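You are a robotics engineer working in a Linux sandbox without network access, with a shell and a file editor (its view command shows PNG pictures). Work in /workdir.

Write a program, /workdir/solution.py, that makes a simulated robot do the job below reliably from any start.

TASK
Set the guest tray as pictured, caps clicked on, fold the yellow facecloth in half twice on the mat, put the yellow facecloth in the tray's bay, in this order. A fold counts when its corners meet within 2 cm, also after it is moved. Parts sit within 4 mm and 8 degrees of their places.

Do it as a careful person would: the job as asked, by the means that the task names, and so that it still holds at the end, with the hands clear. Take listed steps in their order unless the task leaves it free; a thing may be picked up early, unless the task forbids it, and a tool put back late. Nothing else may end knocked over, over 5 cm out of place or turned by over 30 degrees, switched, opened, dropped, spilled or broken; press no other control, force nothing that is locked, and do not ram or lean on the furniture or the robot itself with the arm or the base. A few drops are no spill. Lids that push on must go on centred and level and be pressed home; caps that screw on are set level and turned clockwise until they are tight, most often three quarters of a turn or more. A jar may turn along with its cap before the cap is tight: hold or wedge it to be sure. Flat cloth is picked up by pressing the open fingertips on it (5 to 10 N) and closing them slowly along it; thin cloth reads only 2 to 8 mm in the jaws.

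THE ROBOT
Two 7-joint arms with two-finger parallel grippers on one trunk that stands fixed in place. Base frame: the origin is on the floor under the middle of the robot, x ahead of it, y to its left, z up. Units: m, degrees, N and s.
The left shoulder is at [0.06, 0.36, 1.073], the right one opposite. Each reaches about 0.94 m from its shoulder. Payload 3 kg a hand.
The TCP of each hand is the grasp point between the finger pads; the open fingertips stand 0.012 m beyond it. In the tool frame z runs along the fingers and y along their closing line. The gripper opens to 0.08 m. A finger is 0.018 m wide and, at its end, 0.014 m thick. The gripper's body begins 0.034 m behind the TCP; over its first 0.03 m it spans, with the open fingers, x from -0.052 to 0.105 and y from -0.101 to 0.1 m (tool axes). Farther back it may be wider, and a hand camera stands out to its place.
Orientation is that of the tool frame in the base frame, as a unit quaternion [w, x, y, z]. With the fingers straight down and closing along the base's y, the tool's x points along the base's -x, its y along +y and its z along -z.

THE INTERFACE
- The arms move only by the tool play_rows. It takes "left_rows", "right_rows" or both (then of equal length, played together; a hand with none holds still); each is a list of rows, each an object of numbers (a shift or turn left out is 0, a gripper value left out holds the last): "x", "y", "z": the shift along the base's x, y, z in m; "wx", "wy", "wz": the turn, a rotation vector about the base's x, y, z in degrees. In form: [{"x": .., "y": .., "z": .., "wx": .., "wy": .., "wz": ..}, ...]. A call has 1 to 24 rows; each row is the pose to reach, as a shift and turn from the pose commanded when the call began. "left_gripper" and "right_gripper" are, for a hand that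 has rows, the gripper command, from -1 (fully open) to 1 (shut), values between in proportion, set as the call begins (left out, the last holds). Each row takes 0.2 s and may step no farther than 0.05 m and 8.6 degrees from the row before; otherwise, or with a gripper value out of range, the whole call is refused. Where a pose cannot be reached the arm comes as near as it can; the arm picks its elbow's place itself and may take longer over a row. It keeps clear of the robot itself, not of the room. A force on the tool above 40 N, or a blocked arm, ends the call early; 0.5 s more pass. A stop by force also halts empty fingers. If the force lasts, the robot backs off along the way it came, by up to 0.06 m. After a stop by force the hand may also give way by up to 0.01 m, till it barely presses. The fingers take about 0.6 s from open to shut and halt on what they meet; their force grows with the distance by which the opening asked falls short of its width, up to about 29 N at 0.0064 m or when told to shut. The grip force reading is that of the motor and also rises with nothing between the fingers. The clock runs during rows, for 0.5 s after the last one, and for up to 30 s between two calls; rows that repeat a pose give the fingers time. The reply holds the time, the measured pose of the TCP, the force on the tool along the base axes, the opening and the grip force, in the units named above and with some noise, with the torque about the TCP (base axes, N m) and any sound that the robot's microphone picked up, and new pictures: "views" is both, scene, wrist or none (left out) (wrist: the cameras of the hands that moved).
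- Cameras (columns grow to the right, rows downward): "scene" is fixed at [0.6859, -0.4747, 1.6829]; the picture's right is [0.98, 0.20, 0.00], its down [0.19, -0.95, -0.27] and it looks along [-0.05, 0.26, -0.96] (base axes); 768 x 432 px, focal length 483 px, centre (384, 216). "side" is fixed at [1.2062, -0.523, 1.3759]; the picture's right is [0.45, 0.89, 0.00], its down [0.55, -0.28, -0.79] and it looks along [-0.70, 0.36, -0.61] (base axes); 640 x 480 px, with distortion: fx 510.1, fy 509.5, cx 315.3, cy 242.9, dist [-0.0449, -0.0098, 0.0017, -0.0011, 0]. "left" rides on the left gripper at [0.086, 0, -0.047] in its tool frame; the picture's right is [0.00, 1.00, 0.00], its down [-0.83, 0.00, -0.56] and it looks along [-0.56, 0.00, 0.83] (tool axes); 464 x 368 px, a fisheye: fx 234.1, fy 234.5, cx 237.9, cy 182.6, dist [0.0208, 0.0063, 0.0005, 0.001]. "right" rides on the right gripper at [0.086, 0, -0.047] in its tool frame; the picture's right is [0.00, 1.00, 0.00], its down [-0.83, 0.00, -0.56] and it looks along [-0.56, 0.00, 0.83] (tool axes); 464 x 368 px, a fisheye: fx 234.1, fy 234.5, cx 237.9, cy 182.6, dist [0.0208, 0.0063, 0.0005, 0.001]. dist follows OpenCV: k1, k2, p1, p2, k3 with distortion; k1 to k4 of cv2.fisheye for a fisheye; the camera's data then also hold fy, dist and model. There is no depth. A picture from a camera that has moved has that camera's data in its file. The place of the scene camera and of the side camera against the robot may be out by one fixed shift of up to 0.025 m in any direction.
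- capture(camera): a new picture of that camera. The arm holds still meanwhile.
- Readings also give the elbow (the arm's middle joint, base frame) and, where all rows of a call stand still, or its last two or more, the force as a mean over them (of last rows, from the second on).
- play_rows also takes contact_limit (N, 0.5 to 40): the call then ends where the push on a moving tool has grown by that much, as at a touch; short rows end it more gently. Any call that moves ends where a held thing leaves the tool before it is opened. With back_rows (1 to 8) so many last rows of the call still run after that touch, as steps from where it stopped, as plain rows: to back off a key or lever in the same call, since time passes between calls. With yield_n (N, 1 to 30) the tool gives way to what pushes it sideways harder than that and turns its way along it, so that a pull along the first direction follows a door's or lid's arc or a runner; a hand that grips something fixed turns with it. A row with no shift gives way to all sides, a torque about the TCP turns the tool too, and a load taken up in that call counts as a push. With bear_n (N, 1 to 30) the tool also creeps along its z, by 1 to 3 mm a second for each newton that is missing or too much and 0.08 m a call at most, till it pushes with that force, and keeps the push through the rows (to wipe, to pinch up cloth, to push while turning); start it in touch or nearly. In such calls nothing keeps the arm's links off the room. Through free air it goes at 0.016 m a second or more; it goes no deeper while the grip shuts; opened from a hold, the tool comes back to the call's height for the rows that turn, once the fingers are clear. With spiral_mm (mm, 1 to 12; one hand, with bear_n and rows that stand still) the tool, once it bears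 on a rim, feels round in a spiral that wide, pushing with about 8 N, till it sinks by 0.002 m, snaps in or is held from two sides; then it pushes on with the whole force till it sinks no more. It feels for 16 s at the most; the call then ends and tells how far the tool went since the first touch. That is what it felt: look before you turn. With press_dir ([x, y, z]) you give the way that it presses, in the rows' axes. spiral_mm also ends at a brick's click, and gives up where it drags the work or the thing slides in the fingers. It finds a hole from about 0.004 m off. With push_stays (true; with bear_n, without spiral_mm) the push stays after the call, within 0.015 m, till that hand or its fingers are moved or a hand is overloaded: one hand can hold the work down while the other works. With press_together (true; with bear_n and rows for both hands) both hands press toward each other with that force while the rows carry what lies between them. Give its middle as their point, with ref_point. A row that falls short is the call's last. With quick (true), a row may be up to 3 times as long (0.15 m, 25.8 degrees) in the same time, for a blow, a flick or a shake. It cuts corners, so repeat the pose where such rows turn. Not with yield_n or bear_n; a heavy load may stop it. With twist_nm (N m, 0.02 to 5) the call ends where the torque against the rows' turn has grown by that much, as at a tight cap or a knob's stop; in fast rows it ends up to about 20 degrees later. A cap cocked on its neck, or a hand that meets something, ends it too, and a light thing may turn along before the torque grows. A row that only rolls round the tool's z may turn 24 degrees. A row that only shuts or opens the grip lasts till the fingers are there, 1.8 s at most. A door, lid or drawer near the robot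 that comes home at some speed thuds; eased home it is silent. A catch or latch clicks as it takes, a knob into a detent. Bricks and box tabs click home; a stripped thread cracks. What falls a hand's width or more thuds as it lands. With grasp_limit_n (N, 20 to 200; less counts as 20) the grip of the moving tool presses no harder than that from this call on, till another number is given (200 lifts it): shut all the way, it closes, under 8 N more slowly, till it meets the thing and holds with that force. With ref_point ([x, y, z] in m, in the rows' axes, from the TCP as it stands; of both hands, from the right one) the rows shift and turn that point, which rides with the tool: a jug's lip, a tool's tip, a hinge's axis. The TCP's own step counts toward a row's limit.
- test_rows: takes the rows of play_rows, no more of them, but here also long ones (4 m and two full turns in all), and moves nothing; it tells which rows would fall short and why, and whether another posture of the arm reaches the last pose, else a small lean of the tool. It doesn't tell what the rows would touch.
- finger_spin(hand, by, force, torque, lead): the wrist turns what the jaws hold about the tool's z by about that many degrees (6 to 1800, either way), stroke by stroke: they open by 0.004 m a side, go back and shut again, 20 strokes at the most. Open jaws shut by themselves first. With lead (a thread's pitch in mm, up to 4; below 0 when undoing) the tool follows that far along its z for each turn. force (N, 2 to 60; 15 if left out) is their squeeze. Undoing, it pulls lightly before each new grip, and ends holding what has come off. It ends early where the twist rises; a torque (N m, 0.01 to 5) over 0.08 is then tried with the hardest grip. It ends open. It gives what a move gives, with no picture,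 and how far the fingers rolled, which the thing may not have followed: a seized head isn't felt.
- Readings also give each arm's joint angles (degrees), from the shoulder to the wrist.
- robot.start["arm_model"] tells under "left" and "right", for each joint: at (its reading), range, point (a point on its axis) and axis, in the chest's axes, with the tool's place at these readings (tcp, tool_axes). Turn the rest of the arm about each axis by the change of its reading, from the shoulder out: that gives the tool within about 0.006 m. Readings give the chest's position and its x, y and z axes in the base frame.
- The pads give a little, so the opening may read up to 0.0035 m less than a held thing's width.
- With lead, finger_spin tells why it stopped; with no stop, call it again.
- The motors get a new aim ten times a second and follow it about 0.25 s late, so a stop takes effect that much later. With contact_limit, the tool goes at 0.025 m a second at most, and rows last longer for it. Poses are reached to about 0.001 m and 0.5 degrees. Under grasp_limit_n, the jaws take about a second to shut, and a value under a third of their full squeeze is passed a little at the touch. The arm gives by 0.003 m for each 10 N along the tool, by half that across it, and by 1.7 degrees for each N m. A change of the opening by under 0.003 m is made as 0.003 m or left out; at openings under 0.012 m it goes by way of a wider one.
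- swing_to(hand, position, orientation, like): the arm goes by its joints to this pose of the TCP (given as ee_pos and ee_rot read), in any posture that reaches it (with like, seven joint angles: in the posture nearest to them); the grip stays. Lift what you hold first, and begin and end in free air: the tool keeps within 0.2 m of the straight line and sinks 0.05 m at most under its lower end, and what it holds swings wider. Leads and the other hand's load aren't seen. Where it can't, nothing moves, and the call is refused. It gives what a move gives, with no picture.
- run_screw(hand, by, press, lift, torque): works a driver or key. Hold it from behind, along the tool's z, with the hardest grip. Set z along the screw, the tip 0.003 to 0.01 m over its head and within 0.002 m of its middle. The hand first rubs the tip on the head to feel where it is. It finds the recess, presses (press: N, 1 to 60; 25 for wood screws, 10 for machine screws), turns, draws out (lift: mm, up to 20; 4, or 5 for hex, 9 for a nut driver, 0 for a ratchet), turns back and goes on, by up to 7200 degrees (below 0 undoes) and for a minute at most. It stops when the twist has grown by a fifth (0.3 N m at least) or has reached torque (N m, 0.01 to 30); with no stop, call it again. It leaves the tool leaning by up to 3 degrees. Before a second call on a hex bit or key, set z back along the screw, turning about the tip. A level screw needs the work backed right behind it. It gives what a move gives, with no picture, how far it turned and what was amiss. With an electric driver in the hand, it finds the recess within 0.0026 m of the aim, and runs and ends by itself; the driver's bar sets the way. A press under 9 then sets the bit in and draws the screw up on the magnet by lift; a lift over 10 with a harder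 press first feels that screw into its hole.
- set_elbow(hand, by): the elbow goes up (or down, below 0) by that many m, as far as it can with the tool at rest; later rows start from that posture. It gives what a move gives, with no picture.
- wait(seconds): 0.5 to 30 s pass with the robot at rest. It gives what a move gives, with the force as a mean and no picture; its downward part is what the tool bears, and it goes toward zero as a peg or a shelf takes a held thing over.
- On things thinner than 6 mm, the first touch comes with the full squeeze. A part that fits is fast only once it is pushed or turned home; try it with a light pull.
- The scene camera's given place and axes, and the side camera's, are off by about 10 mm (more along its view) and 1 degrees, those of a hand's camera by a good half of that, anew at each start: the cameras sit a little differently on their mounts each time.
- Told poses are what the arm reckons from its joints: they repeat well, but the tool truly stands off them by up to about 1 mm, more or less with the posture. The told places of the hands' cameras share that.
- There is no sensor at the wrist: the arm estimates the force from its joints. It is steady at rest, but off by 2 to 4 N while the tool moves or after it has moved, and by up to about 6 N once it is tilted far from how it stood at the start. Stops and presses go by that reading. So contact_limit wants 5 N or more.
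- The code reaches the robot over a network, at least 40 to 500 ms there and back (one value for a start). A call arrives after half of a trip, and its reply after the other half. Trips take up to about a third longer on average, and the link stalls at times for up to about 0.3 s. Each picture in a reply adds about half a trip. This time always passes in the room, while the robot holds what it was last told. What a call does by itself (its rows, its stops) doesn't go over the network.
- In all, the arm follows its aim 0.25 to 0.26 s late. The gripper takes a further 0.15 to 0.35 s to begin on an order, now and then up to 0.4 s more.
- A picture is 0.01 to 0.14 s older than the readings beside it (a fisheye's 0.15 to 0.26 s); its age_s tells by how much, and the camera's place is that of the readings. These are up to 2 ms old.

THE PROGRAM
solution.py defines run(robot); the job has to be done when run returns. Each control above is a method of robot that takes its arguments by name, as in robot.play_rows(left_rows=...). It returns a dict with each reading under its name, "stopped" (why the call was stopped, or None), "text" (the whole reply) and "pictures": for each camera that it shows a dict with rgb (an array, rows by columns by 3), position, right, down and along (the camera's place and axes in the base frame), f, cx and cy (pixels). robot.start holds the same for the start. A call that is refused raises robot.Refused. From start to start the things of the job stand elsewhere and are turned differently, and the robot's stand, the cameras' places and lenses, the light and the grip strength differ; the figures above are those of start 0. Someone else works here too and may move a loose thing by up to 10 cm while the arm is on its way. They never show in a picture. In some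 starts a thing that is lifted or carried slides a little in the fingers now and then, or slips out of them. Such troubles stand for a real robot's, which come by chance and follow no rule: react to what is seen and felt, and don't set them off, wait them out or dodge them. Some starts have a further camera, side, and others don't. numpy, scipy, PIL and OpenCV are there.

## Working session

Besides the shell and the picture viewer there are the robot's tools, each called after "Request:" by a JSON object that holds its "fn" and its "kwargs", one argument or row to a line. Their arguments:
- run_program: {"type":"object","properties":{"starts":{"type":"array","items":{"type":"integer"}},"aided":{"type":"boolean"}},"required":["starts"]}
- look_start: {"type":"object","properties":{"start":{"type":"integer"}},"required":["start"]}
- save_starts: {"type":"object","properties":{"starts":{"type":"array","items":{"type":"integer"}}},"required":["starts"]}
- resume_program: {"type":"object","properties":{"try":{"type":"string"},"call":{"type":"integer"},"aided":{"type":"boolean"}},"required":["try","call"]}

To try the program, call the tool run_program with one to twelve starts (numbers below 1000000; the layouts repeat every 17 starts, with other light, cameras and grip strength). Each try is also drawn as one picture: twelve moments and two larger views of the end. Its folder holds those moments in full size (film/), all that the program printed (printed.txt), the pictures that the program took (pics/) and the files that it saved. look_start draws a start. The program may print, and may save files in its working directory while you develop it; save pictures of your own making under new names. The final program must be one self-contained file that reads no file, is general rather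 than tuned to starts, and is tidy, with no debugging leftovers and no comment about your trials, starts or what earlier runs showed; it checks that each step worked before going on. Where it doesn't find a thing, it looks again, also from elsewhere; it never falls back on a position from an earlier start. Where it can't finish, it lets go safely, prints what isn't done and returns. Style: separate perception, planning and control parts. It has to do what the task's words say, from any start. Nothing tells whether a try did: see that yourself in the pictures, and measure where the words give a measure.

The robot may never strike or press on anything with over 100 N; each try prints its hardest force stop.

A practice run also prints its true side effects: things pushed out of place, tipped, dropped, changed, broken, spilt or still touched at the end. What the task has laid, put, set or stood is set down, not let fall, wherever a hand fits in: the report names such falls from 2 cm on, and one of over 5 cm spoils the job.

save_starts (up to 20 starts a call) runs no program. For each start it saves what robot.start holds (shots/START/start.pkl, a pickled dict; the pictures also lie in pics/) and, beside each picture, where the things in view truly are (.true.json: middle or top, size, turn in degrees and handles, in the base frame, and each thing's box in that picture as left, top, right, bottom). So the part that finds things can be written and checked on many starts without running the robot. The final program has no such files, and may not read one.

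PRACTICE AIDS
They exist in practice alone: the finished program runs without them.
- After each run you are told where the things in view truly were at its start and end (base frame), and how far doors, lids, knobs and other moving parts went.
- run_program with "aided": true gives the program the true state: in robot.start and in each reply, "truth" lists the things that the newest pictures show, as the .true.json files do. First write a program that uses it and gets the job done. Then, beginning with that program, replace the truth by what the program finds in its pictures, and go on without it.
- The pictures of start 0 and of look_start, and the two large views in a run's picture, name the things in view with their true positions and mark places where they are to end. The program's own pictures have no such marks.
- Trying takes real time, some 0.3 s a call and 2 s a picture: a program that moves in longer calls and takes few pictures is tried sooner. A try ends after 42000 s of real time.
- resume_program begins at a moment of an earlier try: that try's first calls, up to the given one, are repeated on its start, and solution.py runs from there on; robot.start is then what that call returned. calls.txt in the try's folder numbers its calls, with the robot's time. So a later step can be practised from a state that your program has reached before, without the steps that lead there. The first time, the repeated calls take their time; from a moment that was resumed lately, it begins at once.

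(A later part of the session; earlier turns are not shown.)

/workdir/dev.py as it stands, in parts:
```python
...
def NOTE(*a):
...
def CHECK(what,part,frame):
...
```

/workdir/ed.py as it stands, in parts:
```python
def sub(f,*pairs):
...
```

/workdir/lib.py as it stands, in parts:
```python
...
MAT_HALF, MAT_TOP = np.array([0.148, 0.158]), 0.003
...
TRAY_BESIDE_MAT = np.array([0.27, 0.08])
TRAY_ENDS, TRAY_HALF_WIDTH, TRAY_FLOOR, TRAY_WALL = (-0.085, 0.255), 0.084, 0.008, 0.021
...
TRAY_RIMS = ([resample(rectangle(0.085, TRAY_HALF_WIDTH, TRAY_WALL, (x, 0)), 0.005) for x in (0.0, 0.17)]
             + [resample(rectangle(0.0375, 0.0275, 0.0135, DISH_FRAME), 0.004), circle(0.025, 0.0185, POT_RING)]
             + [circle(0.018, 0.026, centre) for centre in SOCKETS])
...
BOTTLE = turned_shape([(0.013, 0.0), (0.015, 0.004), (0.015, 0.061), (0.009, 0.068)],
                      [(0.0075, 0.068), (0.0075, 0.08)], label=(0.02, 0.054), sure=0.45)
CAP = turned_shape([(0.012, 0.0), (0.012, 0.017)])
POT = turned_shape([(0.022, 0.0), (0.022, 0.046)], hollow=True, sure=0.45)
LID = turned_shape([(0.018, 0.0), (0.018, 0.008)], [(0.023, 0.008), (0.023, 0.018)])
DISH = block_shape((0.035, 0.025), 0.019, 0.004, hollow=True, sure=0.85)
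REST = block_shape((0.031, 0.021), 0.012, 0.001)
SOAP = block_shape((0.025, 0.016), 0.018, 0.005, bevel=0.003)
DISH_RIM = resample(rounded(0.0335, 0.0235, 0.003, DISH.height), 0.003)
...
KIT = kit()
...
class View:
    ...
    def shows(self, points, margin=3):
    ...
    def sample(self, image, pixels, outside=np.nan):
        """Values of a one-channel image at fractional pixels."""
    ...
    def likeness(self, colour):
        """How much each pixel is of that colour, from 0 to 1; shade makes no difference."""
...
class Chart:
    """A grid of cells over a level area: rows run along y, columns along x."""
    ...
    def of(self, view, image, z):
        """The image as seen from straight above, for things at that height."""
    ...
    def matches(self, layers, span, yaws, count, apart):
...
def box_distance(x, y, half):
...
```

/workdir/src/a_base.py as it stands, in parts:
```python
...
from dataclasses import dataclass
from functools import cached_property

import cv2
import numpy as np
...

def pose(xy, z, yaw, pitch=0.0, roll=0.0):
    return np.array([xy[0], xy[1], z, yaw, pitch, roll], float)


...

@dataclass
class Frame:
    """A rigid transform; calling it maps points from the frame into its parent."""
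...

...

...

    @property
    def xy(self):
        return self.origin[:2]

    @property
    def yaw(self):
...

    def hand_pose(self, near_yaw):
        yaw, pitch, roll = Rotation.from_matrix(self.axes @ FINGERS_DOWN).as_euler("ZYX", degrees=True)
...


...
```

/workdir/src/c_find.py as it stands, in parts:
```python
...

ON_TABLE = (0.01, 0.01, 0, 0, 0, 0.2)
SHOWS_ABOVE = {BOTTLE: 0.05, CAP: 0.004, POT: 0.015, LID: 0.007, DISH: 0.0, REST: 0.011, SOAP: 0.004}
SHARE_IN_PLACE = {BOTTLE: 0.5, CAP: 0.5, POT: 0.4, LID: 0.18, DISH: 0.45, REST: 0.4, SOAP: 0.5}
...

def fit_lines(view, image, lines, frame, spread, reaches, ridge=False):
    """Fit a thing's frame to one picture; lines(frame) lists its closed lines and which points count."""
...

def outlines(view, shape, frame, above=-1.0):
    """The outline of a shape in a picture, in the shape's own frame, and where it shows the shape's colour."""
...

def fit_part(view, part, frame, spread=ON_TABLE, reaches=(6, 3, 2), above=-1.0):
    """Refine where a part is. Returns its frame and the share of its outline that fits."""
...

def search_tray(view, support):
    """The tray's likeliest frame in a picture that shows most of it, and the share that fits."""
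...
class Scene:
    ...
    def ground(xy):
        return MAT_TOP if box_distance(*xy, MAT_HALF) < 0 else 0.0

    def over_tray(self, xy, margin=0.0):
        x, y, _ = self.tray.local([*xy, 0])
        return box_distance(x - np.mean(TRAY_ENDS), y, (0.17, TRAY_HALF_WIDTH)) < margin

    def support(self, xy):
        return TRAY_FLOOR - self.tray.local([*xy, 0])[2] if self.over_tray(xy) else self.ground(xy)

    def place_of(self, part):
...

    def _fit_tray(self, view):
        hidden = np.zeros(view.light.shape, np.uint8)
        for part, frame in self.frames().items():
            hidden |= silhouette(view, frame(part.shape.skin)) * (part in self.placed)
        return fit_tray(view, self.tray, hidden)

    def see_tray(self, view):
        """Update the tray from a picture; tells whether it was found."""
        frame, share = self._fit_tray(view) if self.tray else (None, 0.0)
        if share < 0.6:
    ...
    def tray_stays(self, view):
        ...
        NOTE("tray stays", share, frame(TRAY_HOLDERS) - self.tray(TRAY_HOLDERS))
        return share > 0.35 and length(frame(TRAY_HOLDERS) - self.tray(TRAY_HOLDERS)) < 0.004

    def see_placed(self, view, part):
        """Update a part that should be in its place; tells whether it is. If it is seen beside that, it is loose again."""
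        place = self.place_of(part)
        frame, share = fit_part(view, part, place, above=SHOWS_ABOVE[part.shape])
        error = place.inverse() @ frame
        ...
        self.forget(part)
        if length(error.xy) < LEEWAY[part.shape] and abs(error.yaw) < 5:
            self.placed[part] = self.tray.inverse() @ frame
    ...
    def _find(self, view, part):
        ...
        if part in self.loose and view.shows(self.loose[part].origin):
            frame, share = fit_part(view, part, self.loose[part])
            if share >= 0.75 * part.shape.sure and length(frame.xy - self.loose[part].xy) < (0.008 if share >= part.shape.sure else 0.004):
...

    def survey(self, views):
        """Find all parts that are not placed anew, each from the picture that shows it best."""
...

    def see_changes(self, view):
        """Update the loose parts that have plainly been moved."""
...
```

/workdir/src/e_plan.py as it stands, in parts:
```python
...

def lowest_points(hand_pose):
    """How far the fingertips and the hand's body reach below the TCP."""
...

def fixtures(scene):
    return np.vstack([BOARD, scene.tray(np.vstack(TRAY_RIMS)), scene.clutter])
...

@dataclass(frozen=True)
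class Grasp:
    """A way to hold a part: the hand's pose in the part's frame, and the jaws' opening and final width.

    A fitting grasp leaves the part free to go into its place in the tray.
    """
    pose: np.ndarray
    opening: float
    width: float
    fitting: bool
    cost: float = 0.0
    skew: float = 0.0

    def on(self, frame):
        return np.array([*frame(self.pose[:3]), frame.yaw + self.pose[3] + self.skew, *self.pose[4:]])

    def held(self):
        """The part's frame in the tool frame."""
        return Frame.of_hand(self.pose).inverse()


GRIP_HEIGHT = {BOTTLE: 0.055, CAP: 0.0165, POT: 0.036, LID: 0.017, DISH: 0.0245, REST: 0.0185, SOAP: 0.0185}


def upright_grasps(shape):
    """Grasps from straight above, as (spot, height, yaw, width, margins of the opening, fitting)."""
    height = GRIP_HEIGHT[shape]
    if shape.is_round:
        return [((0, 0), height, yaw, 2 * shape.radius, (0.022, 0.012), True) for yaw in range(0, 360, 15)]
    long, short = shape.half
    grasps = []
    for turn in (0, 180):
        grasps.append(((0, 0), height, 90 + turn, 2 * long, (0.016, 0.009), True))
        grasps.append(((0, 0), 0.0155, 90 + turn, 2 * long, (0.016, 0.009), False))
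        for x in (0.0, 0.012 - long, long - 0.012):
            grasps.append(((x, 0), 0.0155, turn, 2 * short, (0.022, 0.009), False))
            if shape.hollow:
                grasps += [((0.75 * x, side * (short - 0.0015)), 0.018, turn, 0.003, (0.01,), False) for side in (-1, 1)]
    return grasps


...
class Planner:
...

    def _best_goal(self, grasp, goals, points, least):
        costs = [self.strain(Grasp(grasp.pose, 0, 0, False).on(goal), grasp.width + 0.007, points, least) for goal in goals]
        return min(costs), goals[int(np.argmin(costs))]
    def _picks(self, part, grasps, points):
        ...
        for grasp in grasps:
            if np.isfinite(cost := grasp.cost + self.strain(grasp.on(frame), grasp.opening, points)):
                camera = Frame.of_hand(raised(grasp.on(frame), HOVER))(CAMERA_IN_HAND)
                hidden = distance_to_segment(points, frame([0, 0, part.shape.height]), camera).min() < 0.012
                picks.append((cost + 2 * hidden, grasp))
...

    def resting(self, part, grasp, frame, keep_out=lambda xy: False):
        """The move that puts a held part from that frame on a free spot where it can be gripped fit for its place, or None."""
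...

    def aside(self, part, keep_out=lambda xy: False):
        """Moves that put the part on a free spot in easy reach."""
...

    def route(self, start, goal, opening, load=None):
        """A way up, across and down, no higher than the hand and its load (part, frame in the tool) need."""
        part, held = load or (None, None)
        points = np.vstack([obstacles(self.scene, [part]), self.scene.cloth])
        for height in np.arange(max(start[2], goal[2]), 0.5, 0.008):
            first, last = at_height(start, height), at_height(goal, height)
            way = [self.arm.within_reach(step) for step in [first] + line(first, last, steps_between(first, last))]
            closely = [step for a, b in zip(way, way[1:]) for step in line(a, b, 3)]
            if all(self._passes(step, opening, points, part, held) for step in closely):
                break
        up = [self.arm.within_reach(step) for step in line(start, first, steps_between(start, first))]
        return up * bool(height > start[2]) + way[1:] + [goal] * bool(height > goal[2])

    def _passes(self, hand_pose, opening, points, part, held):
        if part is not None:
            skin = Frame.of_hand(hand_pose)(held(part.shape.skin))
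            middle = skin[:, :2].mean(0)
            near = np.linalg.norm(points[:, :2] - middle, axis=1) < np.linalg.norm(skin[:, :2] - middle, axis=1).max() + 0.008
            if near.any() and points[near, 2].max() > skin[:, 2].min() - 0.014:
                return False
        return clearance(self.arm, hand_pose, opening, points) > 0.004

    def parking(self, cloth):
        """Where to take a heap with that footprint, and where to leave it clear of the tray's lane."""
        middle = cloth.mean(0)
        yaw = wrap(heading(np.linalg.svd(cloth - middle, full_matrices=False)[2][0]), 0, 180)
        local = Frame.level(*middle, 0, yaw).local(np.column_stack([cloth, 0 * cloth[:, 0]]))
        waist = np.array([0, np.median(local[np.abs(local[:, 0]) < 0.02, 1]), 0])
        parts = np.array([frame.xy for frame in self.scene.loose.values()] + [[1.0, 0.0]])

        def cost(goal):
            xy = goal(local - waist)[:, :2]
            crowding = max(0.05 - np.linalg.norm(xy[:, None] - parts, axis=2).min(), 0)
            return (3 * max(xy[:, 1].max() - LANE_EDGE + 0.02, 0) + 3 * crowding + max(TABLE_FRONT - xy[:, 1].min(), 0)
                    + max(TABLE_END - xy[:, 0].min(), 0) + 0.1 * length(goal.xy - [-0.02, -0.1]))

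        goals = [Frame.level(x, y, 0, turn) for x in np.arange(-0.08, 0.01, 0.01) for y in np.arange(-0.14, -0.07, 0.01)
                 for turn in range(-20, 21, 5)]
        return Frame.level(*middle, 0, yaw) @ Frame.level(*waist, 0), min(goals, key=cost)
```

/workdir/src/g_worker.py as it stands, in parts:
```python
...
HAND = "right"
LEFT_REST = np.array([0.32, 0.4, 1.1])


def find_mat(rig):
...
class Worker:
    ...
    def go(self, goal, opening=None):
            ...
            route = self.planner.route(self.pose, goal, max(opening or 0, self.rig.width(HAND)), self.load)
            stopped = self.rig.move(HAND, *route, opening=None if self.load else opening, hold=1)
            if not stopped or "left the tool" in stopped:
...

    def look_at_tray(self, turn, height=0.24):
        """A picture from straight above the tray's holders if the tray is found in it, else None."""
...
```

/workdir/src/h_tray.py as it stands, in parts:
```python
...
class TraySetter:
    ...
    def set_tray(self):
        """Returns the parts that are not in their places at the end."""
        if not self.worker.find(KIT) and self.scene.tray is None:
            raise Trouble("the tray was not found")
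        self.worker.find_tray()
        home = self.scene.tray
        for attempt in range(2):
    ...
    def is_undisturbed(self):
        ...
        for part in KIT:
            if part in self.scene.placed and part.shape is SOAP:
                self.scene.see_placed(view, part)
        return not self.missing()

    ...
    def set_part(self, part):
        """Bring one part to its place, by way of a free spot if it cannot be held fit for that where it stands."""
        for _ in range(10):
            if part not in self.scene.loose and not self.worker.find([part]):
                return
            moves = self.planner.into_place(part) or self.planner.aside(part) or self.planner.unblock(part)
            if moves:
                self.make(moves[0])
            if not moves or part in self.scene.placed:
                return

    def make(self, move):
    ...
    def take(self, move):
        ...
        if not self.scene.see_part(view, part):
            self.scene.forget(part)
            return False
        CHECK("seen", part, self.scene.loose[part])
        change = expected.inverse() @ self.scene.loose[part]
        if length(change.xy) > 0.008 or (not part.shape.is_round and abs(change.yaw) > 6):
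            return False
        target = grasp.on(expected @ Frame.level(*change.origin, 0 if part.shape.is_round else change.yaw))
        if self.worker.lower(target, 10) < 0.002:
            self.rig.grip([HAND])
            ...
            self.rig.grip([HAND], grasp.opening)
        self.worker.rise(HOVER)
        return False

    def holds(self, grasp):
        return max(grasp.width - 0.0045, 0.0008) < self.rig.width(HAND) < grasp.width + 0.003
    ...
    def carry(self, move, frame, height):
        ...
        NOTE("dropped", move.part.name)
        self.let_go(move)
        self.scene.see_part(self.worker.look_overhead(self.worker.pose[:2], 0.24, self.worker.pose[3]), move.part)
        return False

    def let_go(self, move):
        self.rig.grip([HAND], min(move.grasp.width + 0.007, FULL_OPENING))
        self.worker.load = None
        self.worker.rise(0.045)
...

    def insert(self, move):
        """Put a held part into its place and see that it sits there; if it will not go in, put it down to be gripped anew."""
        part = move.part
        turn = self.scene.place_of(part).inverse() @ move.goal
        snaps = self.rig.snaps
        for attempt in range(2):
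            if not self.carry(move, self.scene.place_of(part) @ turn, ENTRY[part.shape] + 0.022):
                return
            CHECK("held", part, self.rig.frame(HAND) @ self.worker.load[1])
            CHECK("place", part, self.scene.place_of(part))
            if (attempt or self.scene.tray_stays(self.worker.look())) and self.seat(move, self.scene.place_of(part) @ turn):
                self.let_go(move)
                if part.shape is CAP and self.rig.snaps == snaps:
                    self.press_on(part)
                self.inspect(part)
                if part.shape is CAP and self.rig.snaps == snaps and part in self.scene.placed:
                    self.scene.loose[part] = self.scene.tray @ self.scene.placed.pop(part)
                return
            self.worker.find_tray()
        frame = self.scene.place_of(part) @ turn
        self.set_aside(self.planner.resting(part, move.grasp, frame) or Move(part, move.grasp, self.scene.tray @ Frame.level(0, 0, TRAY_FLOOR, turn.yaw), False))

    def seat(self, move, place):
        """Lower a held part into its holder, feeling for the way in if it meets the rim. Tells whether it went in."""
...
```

```bash
cd /workdir && python - <<'E'
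from ed import *
# ---------------- perception
between('c_find.py','def fit_lines(view','def outlines','''def fit_lines(views, image, lines, frame, spread, reaches, ridge=False):
    """Fit a thing's frame to pictures, shifting and turning it along the bench's axes.

    image(view) is what to trace, and lines(view, frame) lists the thing's closed lines and which points count.
    """
    def moved(values):
        step = Frame.of_step(values)
        return Frame(frame.origin + step.origin, step.axes @ frame.axes)

    def trace(values, reach):
        placed, traced = moved(values), []
        for view in views:
            pieces = []
            for loop, counts in lines(view, placed):
                _, *edge = trace_edge(view, image(view), placed(loop), reach, ridge)
                pieces.append([column[counts] for column in (loop, *edge)])
            traced.append([np.concatenate(column) for column in zip(*pieces)])
        return traced

    values, share = fit_edges(trace, lambda trial, k, points: views[k].project(moved(trial)(points)),
                              spread, reaches, 0.0 if ridge else 1.1)
    return moved(values), share


''')
between('c_find.py','def fit_part(view','def search_tray','''def fit_part(views, part, frame, spread=ON_TABLE, reaches=(6, 3, 2), above=-1.0):
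    """Refine where a part is. Returns its frame and the share of its outline that fits."""
    if part.shape is DISH:
        rim = [(DISH_RIM, np.ones(len(DISH_RIM), bool))]
        return fit_lines(views, lambda view: view.white_ridges, lambda *_: rim, frame, spread, reaches, ridge=True)
    if part.shape.is_round and frame.tilt < UPRIGHT:
        spread = (*spread[:5], 0)
    return fit_lines(views, lambda view: view.likeness(part.colour), lambda view, placed: outlines(view, part.shape, placed, above),
                     frame, spread, reaches)


def patches(views, part, chart, z, count, covered=lambda view: 0):
    """The patches at a height that look most like the part from above, as (score, xy, yaw)."""
    shape = part.shape

    def weights(x, y):
        distance = np.hypot(x, y) - shape.radius if shape.is_round else box_distance(x, y, shape.half)
        band = (distance > 0.002) & (distance < 0.008)
        if shape.hollow:
            return contrast((distance < 0) & (distance > -0.004), band | (np.abs(distance + 0.009) < 0.003))
        return contrast(distance < 0, band)

    images = [view.likeness(part.colour) if part.colour else np.clip(view.white_ridges, 0, 1) for view in views]
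    seen = np.mean([chart.of(view, image * (1 - covered(view)), z) for view, image in zip(views, images)], axis=0)
    return chart.matches([(seen, weights)], shape.radius + 0.012, [0] if shape.is_round else np.arange(0, 180, 10), count, shape.half[1])


def search_part(view, part, support):
    """Places in a picture where the part may stand, as (share that fits, frame), the best first.

    support(xy) is the height of what it would stand on.
    """
    fits = [fit_part([view], part, Frame.level(*xy, support(xy), yaw))
            for score, xy, yaw in patches([view], part, BENCH_CHART, min(part.shape.height, 0.062), 3) if score > 0.15]
    return sorted(((share, frame) for frame, share in fits), key=lambda entry: -entry[0])


def postures(shape, point, yaw):
    """Frames in which a shape may have come to rest with a patch of its colour at that point."""
    turns = [(yaw, 0, 0)] + [(yaw, pitch, roll) for pitch, roll in ((20, 0), (-20, 0), (0, 25), (0, -25))]
    if shape.is_round:
        turns += [(0, 180, 0)] + [(way, 90, 0) for way in range(0, 360, 20)]
    heights = (0.01, 0.064) if shape.label else (shape.height * (1 if shape is DISH else 0.5),)
    return [Frame(point - height * axes[:, 2], axes) for axes in Rotation.from_euler("ZYX", turns, degrees=True).as_matrix()
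            for height in heights]


def hollowness(views, part, frame, z):
    """How much darker the middle of a round part's end face at that height is than its rim; None if it faces no camera."""
    outward = frame.axes[:, 2] * (1 if z else -1)
    sights = [view.frame.origin - frame([0, 0, z]) for view in views]
    facing = [sight @ outward / length(sight) for sight in sights]
    if max(facing) < 0.25:
        return None
    view = views[int(np.argmax(facing))]
    image = view.light + 0.5 * view.likeness(part.colour)
    rim, middle = (view.sample(image, view.project(frame(circle(share * part.shape.radius, z))), 0) for share in (0.85, 0.4))
    return float(np.median(rim) - np.percentile(middle, 25))


def mouth_put_right(views, part, frame):
    """A cap or a pot has the same outline either way round: tell its open end by the hollow."""
    ends = [hollowness(views, part, frame, z) for z in (MOUTH[part.shape], part.shape.height - MOUTH[part.shape])]
    NOTE("mouth", part.name, ends)
    mouth, other = (HOLLOW if end is None else end for end in ends)
    return frame if mouth >= other else frame @ Frame.of_step([0, 0, part.shape.height, 0, np.pi, 0])


def search_tumbled(views, part, near, covered):
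    """The frame of a part that lies anyhow near a spot, from pictures of several sides, and the share that fits."""
    chart = Chart(near - 0.08, near + 0.08, 0.002)
    _, xy, yaw, z = max(((*patches(views, part, chart, z, 1, covered)[0], z) for z in np.arange(0.01, 0.09, 0.005)),
                        key=lambda patch: patch[0])
    fits = [fit_part(views, part, frame, ANYHOW, (10, 6, 4)) for frame in postures(part.shape, np.array([*xy, z]), yaw)]
    fits = [fit_part(views, part, frame, ANYHOW, (4, 3, 2, 2)) for frame, _ in sorted(fits, key=lambda fit: -fit[1])[:5]]
    frame, share = max(fits, key=lambda fit: fit[1])
    if part.shape in MOUTH:
        frame = mouth_put_right(views, part, frame)
    if part.shape.is_round:
        frame = Frame(frame.origin, Rotation.from_euler("ZY", [heading(frame.axes[:, 2]), frame.tilt], degrees=True).as_matrix())
    return frame, share


def fit_tray(view, frame, hidden=None):
    """Refine where the tray is. Returns its frame and the share of its rims in sight that fits."""
    def rims(_, placed):
        return [(rim, view.shows(placed(rim)) & (hidden is None or view.sample(hidden, view.project(placed(rim)), 1) == 0))
                for rim in TRAY_RIMS]

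    return fit_lines([view], lambda _: view.ridges, rims, frame, (0.01, 0.01, 0, 0, 0, 0.05), (5, 3, 2), ridge=True)


''')
sub('c_find.py','ON_TABLE = (0.01, 0.01, 0, 0, 0, 0.2)\n','ON_TABLE, ANYHOW = (0.01, 0.01, 0, 0, 0, 0.2), (0.02, 0.02, 0.02, 0.4, 0.4, 0.4)\nUPRIGHT = 8\nMOUTH, HOLLOW = {CAP: 0.0, POT: POT.height}, 0.2\n',
'fit_part(view, part, place,','fit_part([view], part, place,','fit_part(view, part, self.loose[part])','fit_part([view], part, self.loose[part])',
'''        return MAT_TOP if box_distance(*xy, MAT_HALF) < 0 else 0.0

    def over_tray(self, xy, margin=0.0):
        x, y, _ = self.tray.local([*xy, 0])
''','''        return MAT_TOP * (box_distance(*np.transpose(xy), MAT_HALF) < 0)

    def over_tray(self, xy, margin=0.0):
        x, y, _ = self.tray.local(with_height(xy, 0)).T
''','''        return TRAY_FLOOR - self.tray.local([*xy, 0])[2] if self.over_tray(xy) else self.ground(xy)
''','''        """The height of the table, the mat or the tray's floor there."""
        return np.where(self.over_tray(xy), TRAY_FLOOR - self.tray.local(with_height(xy, 0)).T[2], self.ground(xy))
''','''    def see_placed(self, view, part):''','''    def see_placed(self, view, part, lenience=0.0):''','< LEEWAY[part.shape] and','< LEEWAY[part.shape] + lenience and',
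'''    def _fit_tray(self, view):
        hidden = np.zeros(view.light.shape, np.uint8)
        for part, frame in self.frames().items():
            hidden |= silhouette(view, frame(part.shape.skin)) * (part in self.placed)
        return fit_tray(view, self.tray, hidden)
''','''    def covered(self, view):
        """The pixels that show the known parts."""
        mask = np.zeros(view.light.shape, np.uint8)
        for part, frame in self.frames().items():
            mask |= silhouette(view, frame(part.shape.skin))
        return mask
''','self._fit_tray(view) if self.tray','fit_tray(view, self.tray, self.covered(view)) if self.tray','self._fit_tray(view)','fit_tray(view, self.tray, self.covered(view))',
'share > 0.35 and length','share > 0.25 and length',
'''    def see_changes(self''','''    def suspects(self, views, part):
        """Spots where something like the part shows, the likeliest first."""
        found = [patch for view in views for z in (0.02, 0.045) for patch in patches([view], part, BENCH_CHART, z, 3, self.covered)]
        spots = []
        for score, xy, _ in sorted(found, key=lambda patch: -patch[0]):
            if score > 0.15 and all(length(xy - spot) > 0.06 for spot in spots):
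                spots.append(xy)
        return spots

    def see_tumbled(self, views, part, near):
        """Update a part that may lie anyhow near a spot; tells whether it was found."""
        frame, share = search_tumbled(views, part, near, self.covered)
        NOTE("M tumbled", part.name, round(share, 2), frame.origin.round(3), round(frame.tilt))
        if frame.tilt < UPRIGHT and abs(frame.origin[2] - self.support(frame.xy)) < 0.003:
            frame, _ = fit_part(views, part, Frame.level(*frame.xy, self.support(frame.xy), frame.yaw))
        if share >= 0.75 * part.shape.sure:
            self.loose[part] = frame
        return part in self.loose

    def see_changes(self''')
sub('a_base.py','''    def hand_pose(self''','''    @property
    def tilt(self):
        return float(np.degrees(np.arccos(np.clip(self.axes[2, 2], -1, 1))))

    def hand_pose(self''','''def pose(xy, z''','''def with_height(xy, z):
    return np.insert(np.asarray(xy, float), 2, z, axis=-1)


def pose(xy, z''')
# ---------------- planning
between('e_plan.py','def lowest_points','def fixtures','''def hand_corners(hand_pose, opening):
    """The corners of the hand's boxes, a row of them for each box."""
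    corners = [list(product(box[:, 0], [*box[:, 1], *-box[:, 1]], box[:, 2])) for box in hand_boxes(opening)]
    return Frame.of_hand(hand_pose)(corners)


''')
sub('a_base.py','from functools import cached_property\n','from functools import cached_property\nfrom itertools import product\n')
between('e_plan.py','@dataclass(frozen=True)\nclass Grasp','@dataclass\nclass Move','''@dataclass(frozen=True)
class Grasp:
    """A way to hold a part: the hand's pose in the part's frame, and the jaws' opening and final width.

    A fitting grasp leaves the part free to go into its place in the tray. A grasp for a part that
    has fallen over names the pitch of the hand at which to put it down again.
    """
    pose: np.ndarray
    opening: float
    width: float
    fitting: bool
    cost: float = 0.0
    skew: float = 0.0
    end_pitch: float = None

    def on(self, frame, shut=False):
        return (frame @ Frame.of_hand(self.pose + [0, 0, 0, 0 if shut else self.skew, 0, 0])).hand_pose(0)

    def held(self):
        """The part's frame in the tool frame."""
        return Frame.of_hand(self.pose).inverse()


GRIP_HEIGHT = {BOTTLE: 0.055, CAP: 0.0165, POT: 0.036, LID: 0.017, DISH: 0.0245, REST: 0.0185, SOAP: 0.0185}

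# Where on its axis to hold a fallen part, and pairs of the hand's pitch against the part and at the end.
RIGHTING = {BOTTLE: (0.052, [(-70, -70), (-80, -78), (-90, -80), (90, 0)]),
            POT: (0.036, [(-70, -60), (-80, -62), (-90, -64), (90, 0), (-150, -55)]),
            CAP: (0.0085, [(-70, -45), (-80, -48), (-90, -52), (90, 0), (-160, -60)]),
            LID: (0.011, [(-160, -80)])}


def upright_grasps(shape):
    """Grasps from straight above, as (spot, height, yaw, width, margins of the opening, fitting)."""
    height = GRIP_HEIGHT[shape]
    if shape.is_round:
        return [((0, 0), height, yaw, 2 * shape.radius, (0.022, 0.012), True) for yaw in range(0, 360, 15)]
    long, short = shape.half
    grasps = []
    for turn in (0, 180):
        grasps.append(((0, 0), height, 90 + turn, 2 * long, (0.016, 0.009), True))
        grasps.append(((0, 0), height, turn, 2 * short, (0.022, 0.009), True))
        grasps.append(((0, 0), 0.0155, 90 + turn, 2 * long, (0.016, 0.009), False))
        for x in (0.0, 0.012 - long, long - 0.012):
            grasps.append(((x, 0), 0.0155, turn, 2 * short, (0.022, 0.009), False))
            if shape.hollow:
                grasps += [((0.75 * x, side * (short - 0.0015)), 0.018, turn, 0.003, (0.01,), False) for side in (-1, 1)]
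    return grasps


def righting_grasps(shape):
    """Grasps of a round part that lies on its side or its head."""
    height, pitches = RIGHTING.get(shape, (0.0, []))
    grasps = []
    for (k, (pitch, end_pitch)), yaw, short, margin in product(enumerate(pitches), (0, 180), (0.004, 0.008), (0.026, 0.012)):
        spot = Frame.of_hand(pose((0, 0), height, yaw, pitch))([0, 0, -short])
        cost = 3 + k + 5 * (pitch > 0) + 200 * short - 40 * margin
        grasps.append(Grasp(pose(spot, spot[2], yaw, pitch), 2 * shape.radius + margin, 2 * shape.radius, False, cost, 0.0, end_pitch))
    return grasps


def grasps_of(shape):
    """All grasps of a shape: also leaning ones, which reach farther, and skewed ones, which turn it as they shut."""
    grasps = righting_grasps(shape)
    for spot, height, yaw, width, margins, fitting in upright_grasps(shape):
        for pitch in (0, -15, -25, -35, -45, 15):
            leaning = pose(spot, height, yaw, pitch)
            leaning = raised(leaning, max(0.0015 - hand_corners(leaning, 0)[0, :, 2].min(), 0))
            if hand_corners(leaning, 0)[3, :, 2].min() < 0.004:
                continue
            cost = abs(pitch) / 15 + 40 * length(spot) + 0.3 * (fitting and not shape.is_round)
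            grasps += [Grasp(leaning, min(width + margin, 0.08), width, fitting and not pitch, cost + 0.7 * k)
                       for k, margin in enumerate(margins)]
            if shape is REST and pitch < 0:
                grasps += [Grasp(leaning, min(width + 0.03, 0.08), width, False, cost + 3, skew) for skew in (-18, 18)]
    return grasps


GRASPS = {shape: grasps_of(shape) for shape in GRIP_HEIGHT}


''')
sub('e_plan.py','Grasp(grasp.pose, 0, 0, False).on(goal)','grasp.on(goal, shut=True)',
'''            if np.isfinite(cost := grasp.cost + self.strain(grasp.on(frame), grasp.opening, points)):
                camera = Frame.of_hand(raised(grasp.on(frame), HOVER))(CAMERA_IN_HAND)
''','''            hand_pose = grasp.on(frame)
            if Frame.of_hand(hand_pose).tilt < 132 or self._over_ground(hand_pose, grasp.opening) < 0.0003:
                continue
            if np.isfinite(cost := grasp.cost + self.strain(hand_pose, grasp.opening, points)):
                camera = Frame.of_hand(raised(hand_pose, HOVER))(CAMERA_IN_HAND)
''','''    def _best_goal(self''','''    def _over_ground(self, hand_pose, opening):
        corners = hand_corners(hand_pose, opening).reshape(-1, 3)
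        return (corners[:, 2] - self.scene.support(corners[:, :2])).min()

    def _best_goal(self''')
between('e_plan.py','    def resting(self','    def aside','''    def _rests(self, part, grasp, frame, xy):
        """Frames in which a part that is taken from that frame may be put down on a spot."""
        if grasp.end_pitch is None:
            yaws = frame.yaw + np.array([0, -30, 30, -90, 90]) if part.shape.is_round else wrap(np.array([0, 90]), frame.yaw, 180)
            return [Frame.level(*xy, 0, yaw) for yaw in yaws]
        rests = []
        for turn in (175, 150, 125):
            hand_pose = pose(xy, 0, self.arm.outward(xy) + turn, grasp.end_pitch)
            lowest = min((Frame.of_hand(hand_pose) @ grasp.held())(part.shape.skin)[:, 2].min(),
                         hand_corners(hand_pose, grasp.opening)[..., 2].min() - 0.005)
            rests.append(Frame.of_hand(raised(hand_pose, -lowest)) @ grasp.held())
        return rests

    def resting(self, part, grasp, frame, keep_out=lambda xy: False):
        """The move that puts a held part from that frame on a free spot where it can be gripped fit for its place, or None."""
        points = obstacles(self.scene, [part])
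        fitting = [other for other in GRASPS[part.shape] if other.fitting]
        for xy in self.free_spots(part, frame.xy, keep_out)[::2]:
            cost, goal = self._best_goal(grasp, self._rests(part, grasp, frame, xy), points, 0.006)
            upright = Frame.level(*xy, 0, goal.yaw)
            if np.isfinite(cost) and any(self.strain(other.on(upright), other.opening, points, 0.006) < 2 for other in fitting):
                return Move(part, grasp, goal, False)
        return None

''')
between('e_plan.py','    def route(self','    def parking','''    def route(self, start, goal, opening, load=None):
        """A way up, across and down. With a load (part, frame in the tool) it goes round things and stays as low as it can."""
        points = np.vstack([obstacles(self.scene), self.scene.cloth])
        corners = [start, self._detour(start, goal, points, load[0].shape.radius), goal] if load else [start, goal]
        way = [start] + [step for a, b in zip(corners, corners[1:]) for step in line(a, b, 2 * steps_between(a, b, 0.024 if load else 0.036))]
        lowest = min(start[2], goal[2], 0.02) if load else max(start[2], goal[2])
        heights = [next((z for z in np.arange(lowest, 0.5, 0.006) if self._passes(at_height(step, z), opening, points, load)), 0.5)
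                   for step in way]
        heights[0], heights[-1] = max(heights[0], min(start[2], goal[2])), max(heights[-1], goal[2])
        heights = ndimage.maximum_filter1d(heights, 5 if load else 2 * len(way))
        route = [at_height(step, z) for step, z in zip(way[::2], heights[::2])]
        route[:1] = line(start, route[0], steps_between(start, route[0], 0.024)) * bool(abs(heights[0] - start[2]) > 0.001)
        return [self.arm.within_reach(step) for step in route] + [goal] * bool(heights[-1] > goal[2])

    def _detour(self, start, goal, points, radius):
        """The pose by which a load of that radius passes over the least."""
        chart = Chart((-0.2, -0.25), (0.7, 0.25), 0.005)
        cells = np.round((points[:, :2] - chart.low) / chart.cell).astype(int).clip(0, np.array(chart.xy.shape[1::-1]) - 1)
        heights = np.zeros(chart.xy.shape[:2], np.float32)
        np.maximum.at(heights, (cells[:, 1], cells[:, 0]), points[:, 2])
        heights = cv2.dilate(heights, disc(round((radius + 0.01) / chart.cell)))
        spots = np.vstack([(start + goal)[:2] / 2, Chart((0.0, -0.12), (0.5, 0.13), 0.02).xy.reshape(-1, 2)])
        reach = max(length((end - [*self.arm.shoulder, 0, 0, 0])[:2]) for end in (start, goal))
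        spots = spots[np.linalg.norm(spots - self.arm.shoulder[:2], axis=1) <= max(reach, 0.72)]
        costs, legs = 0, []
        for end in (start[:2], goal[:2]):
            legs.append(np.linalg.norm(spots - end, axis=1) + 1e-6)
            cells = (np.linspace(end, spots, 40) - chart.low) / chart.cell
            costs += legs[-1] * (0.02 + ndimage.map_coordinates(heights, cells.T[::-1], order=0).mean(axis=1))
        best = np.argmin(costs)
        between = start + (goal - start) * legs[0][best] / (legs[0][best] + legs[1][best])
        return np.array([*spots[best], *between[2:]])

    def _passes(self, hand_pose, opening, points, load):
        hand_pose = self.arm.within_reach(hand_pose)
        if load:
            skin = (Frame.of_hand(hand_pose) @ load[1])(load[0].shape.skin)
            middle = skin[:, :2].mean(0)
            near = np.linalg.norm(points[:, :2] - middle, axis=1) < np.linalg.norm(skin[:, :2] - middle, axis=1).max() + 0.008
            below = points[near, 2].max(initial=float(self.scene.support(middle)))
            if skin[:, 2].min() < below + 0.014 or self._over_ground(hand_pose, opening) < 0.01:
                return False
        return clearance(self.arm, hand_pose, opening, points) > 0.004

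''')
# ---------------- worker
sub('g_worker.py','opening=None if self.load else opening, hold=1)','opening=None if self.load else opening, step=0.028 if self.load else 0.04, hold=1)')
between('g_worker.py','    def survey(self','    def look_at_tray','''    def survey(self, turn, y):
        """Look over the whole bench for the tray and the upright parts. Returns the pictures."""
        views = [self.look_down((x, y), 0.27, turn, -34 if turn > 90 else -15) for x in (0.08, 0.2, 0.33, 0.46)]
        expected = self.scene.tray.xy if self.scene.tray else TRAY_BESIDE_MAT
        if any(self.scene.see_tray(view) for view in sorted(views, key=lambda view: abs(view.frame.xy[0] - expected[0] - 0.085))):
            self.scene.survey(views)
            views.append(self.find_tray())
        return views

    def find_all(self):
        """Survey the bench until the tray and all the parts are seen, from other sides if need be."""
        for turn, y in SURVEYS:
            self.survey(turn, y)
            if len(self.scene.loose) == len(KIT):
                break
        if self.scene.tray is None:
            raise Trouble("the tray was not found")

    def find(self, part, near=None):
        """Look for a part that may lie anyhow: first round a spot, then all over the bench. Tells whether it was found."""
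        self.scene.forget(part)
        if near is not None:
            self.scene.see_changes(view := self.look_down(near, 0.3))
            if self.pick_out(part, [view]):
                return True
        for turn, y in SURVEYS:
            views = self.survey(turn, y)
            if part in self.scene.loose or self.pick_out(part, views):
                return True
        return False

    def pick_out(self, part, views):
        """Look from three sides at the spots where these pictures hint at a part. Tells whether it was found."""
        NOTE("seek", part.name)
        for xy in self.scene.suspects(views, part)[:2]:
            close = [self.look_down(xy, 0.2, turn, pitch) for turn, pitch in ((175, -8), (55, -4), (-65, -4))]
            if self.scene.see_tumbled(close, part, xy):
                CHECK("tumbled", part, self.scene.loose[part])
                return True
        return False

''')
sub('g_worker.py','LEFT_REST = np.array([0.32, 0.4, 1.1])\n','LEFT_REST = np.array([0.32, 0.4, 1.1])\nSURVEYS = ((170, -0.1), (10, -0.06), (110, 0.02))\n')
# ---------------- tray job
sub('h_tray.py','''        if not self.worker.find(KIT) and self.scene.tray is None:
            raise Trouble("the tray was not found")
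        self.worker.find_tray()
''','''        self.worker.find_all()
''','''            if part in self.scene.placed and part.shape is SOAP:
                self.scene.see_placed(view, part)
''','''            if part.shape in (DISH, SOAP):
                self.scene.see_placed(view, part, 0.001)
''','not self.worker.find([part])','not self.worker.find(part)',
'''            self.scene.forget(part)
            return False
        CHECK("seen"''','''            self.worker.find(part, expected.xy)
            return False
        CHECK("seen"''',
'''        change = expected.inverse() @ self.scene.loose[part]
        if length(change.xy) > 0.008 or (not part.shape.is_round and abs(change.yaw) > 6):
            return False
        target = grasp.on(expected @ Frame.level(*change.origin, 0 if part.shape.is_round else change.yaw))
        if self.worker.lower(target, 10) < 0.002:''','''        change = expected.inverse() @ self.scene.loose[part]
        if length(change.origin) > 0.008 or max(abs(change.yaw), change.tilt) > 6:
            return False
        target = grasp.on(self.scene.loose[part])
        if self.worker.lower(target, 10) < 0.003:''',
'''        self.worker.rise(HOVER)
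        return False
''','''        self.worker.rise(HOVER)
        self.worker.find(part, expected.xy)
        return False
''','''        self.scene.see_part(self.worker.look_overhead(self.worker.pose[:2], 0.24, self.worker.pose[3]), move.part)
''','''        self.worker.find(move.part, self.worker.pose[:2])
''','''        self.rig.grip([HAND], min(move.grasp.width + 0.007, FULL_OPENING))
''','''        """Open a little and rise; a finger that opens wide tends to draw the soap along."""
        self.rig.grip([HAND], move.grasp.width + (0.003 if move.part.shape is SOAP else 0.007))
''','''            self.let_go(move)

    def insert''','''            self.let_go(move)
            if move.grasp.end_pitch is not None:
                self.worker.find(move.part, move.goal.xy)

    def insert''','''            moves = self.planner.into_place(part) or self.planner.aside(part) or self.planner.unblock(part)
            if moves:
                self.make(moves[0])
            if not moves or part in self.scene.placed:
                return
''','''            if moves := self.planner.into_place(part) or self.planner.aside(part) or self.planner.unblock(part):
                self.make(moves[0])
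            elif attempt % 3 == 2:
                return
            else:
                NOTE("M no move", part.name)
                self.worker.find(part)
            if part in self.scene.placed:
                return
''','''        for _ in range(10):
            if part not''','''        for attempt in range(10):
            if part not''')
between('h_tray.py','    def insert(self','    def seat(self','''    def insert(self, move):
        """Put a held part into its place and see that it sits there; if it will not go in, put it down to be gripped anew."""
        part, snaps = move.part, self.rig.snaps
        turn = self.scene.place_of(part).inverse() @ move.goal
        for attempt in range(3):
            place = self.scene.place_of(part) @ turn
            if not self.carry(move, place, ENTRY[part.shape] + 0.022):
                return
            CHECK("held", part, self.rig.frame(HAND) @ self.worker.load[1])
            if (attempt or self.scene.tray_stays(self.worker.look())) and self.seat(move, place):
                self.let_go(move)
                if part.shape is CAP and self.rig.snaps == snaps:
                    self.press_on(part)
                self.inspect(part)
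                if part.shape is CAP and self.rig.snaps == snaps and part in self.scene.placed:
                    self.scene.loose[part] = self.scene.tray @ self.scene.placed.pop(part)
                return
            if self.holds(move.grasp) and attempt < 2:
                self.worker.find_tray()
        in_bay = Move(part, move.grasp, self.scene.tray @ Frame.level(0, 0, TRAY_FLOOR, turn.yaw), False)
        self.set_aside(self.planner.resting(part, move.grasp, place) or in_bay)

''')
E
python build.py dev && python - <<'E'
import pickle,glob
d=pickle.load(open(sorted(glob.glob('/workdir/runs/038_start20/d/086.pkl'))[0],'rb'))
print([t for t in d['truth'] if t['name']=='shampoo bottle'])
E
```

```text
[{'name': 'shampoo bottle', 'centre': [0.605, -0.299, 0.755], 'size': [0.03, 0.03, 0.08], 'yaw': -43.0, 'tilt': 90, 'foot_top_z': [0.737, 0.773]}]
```

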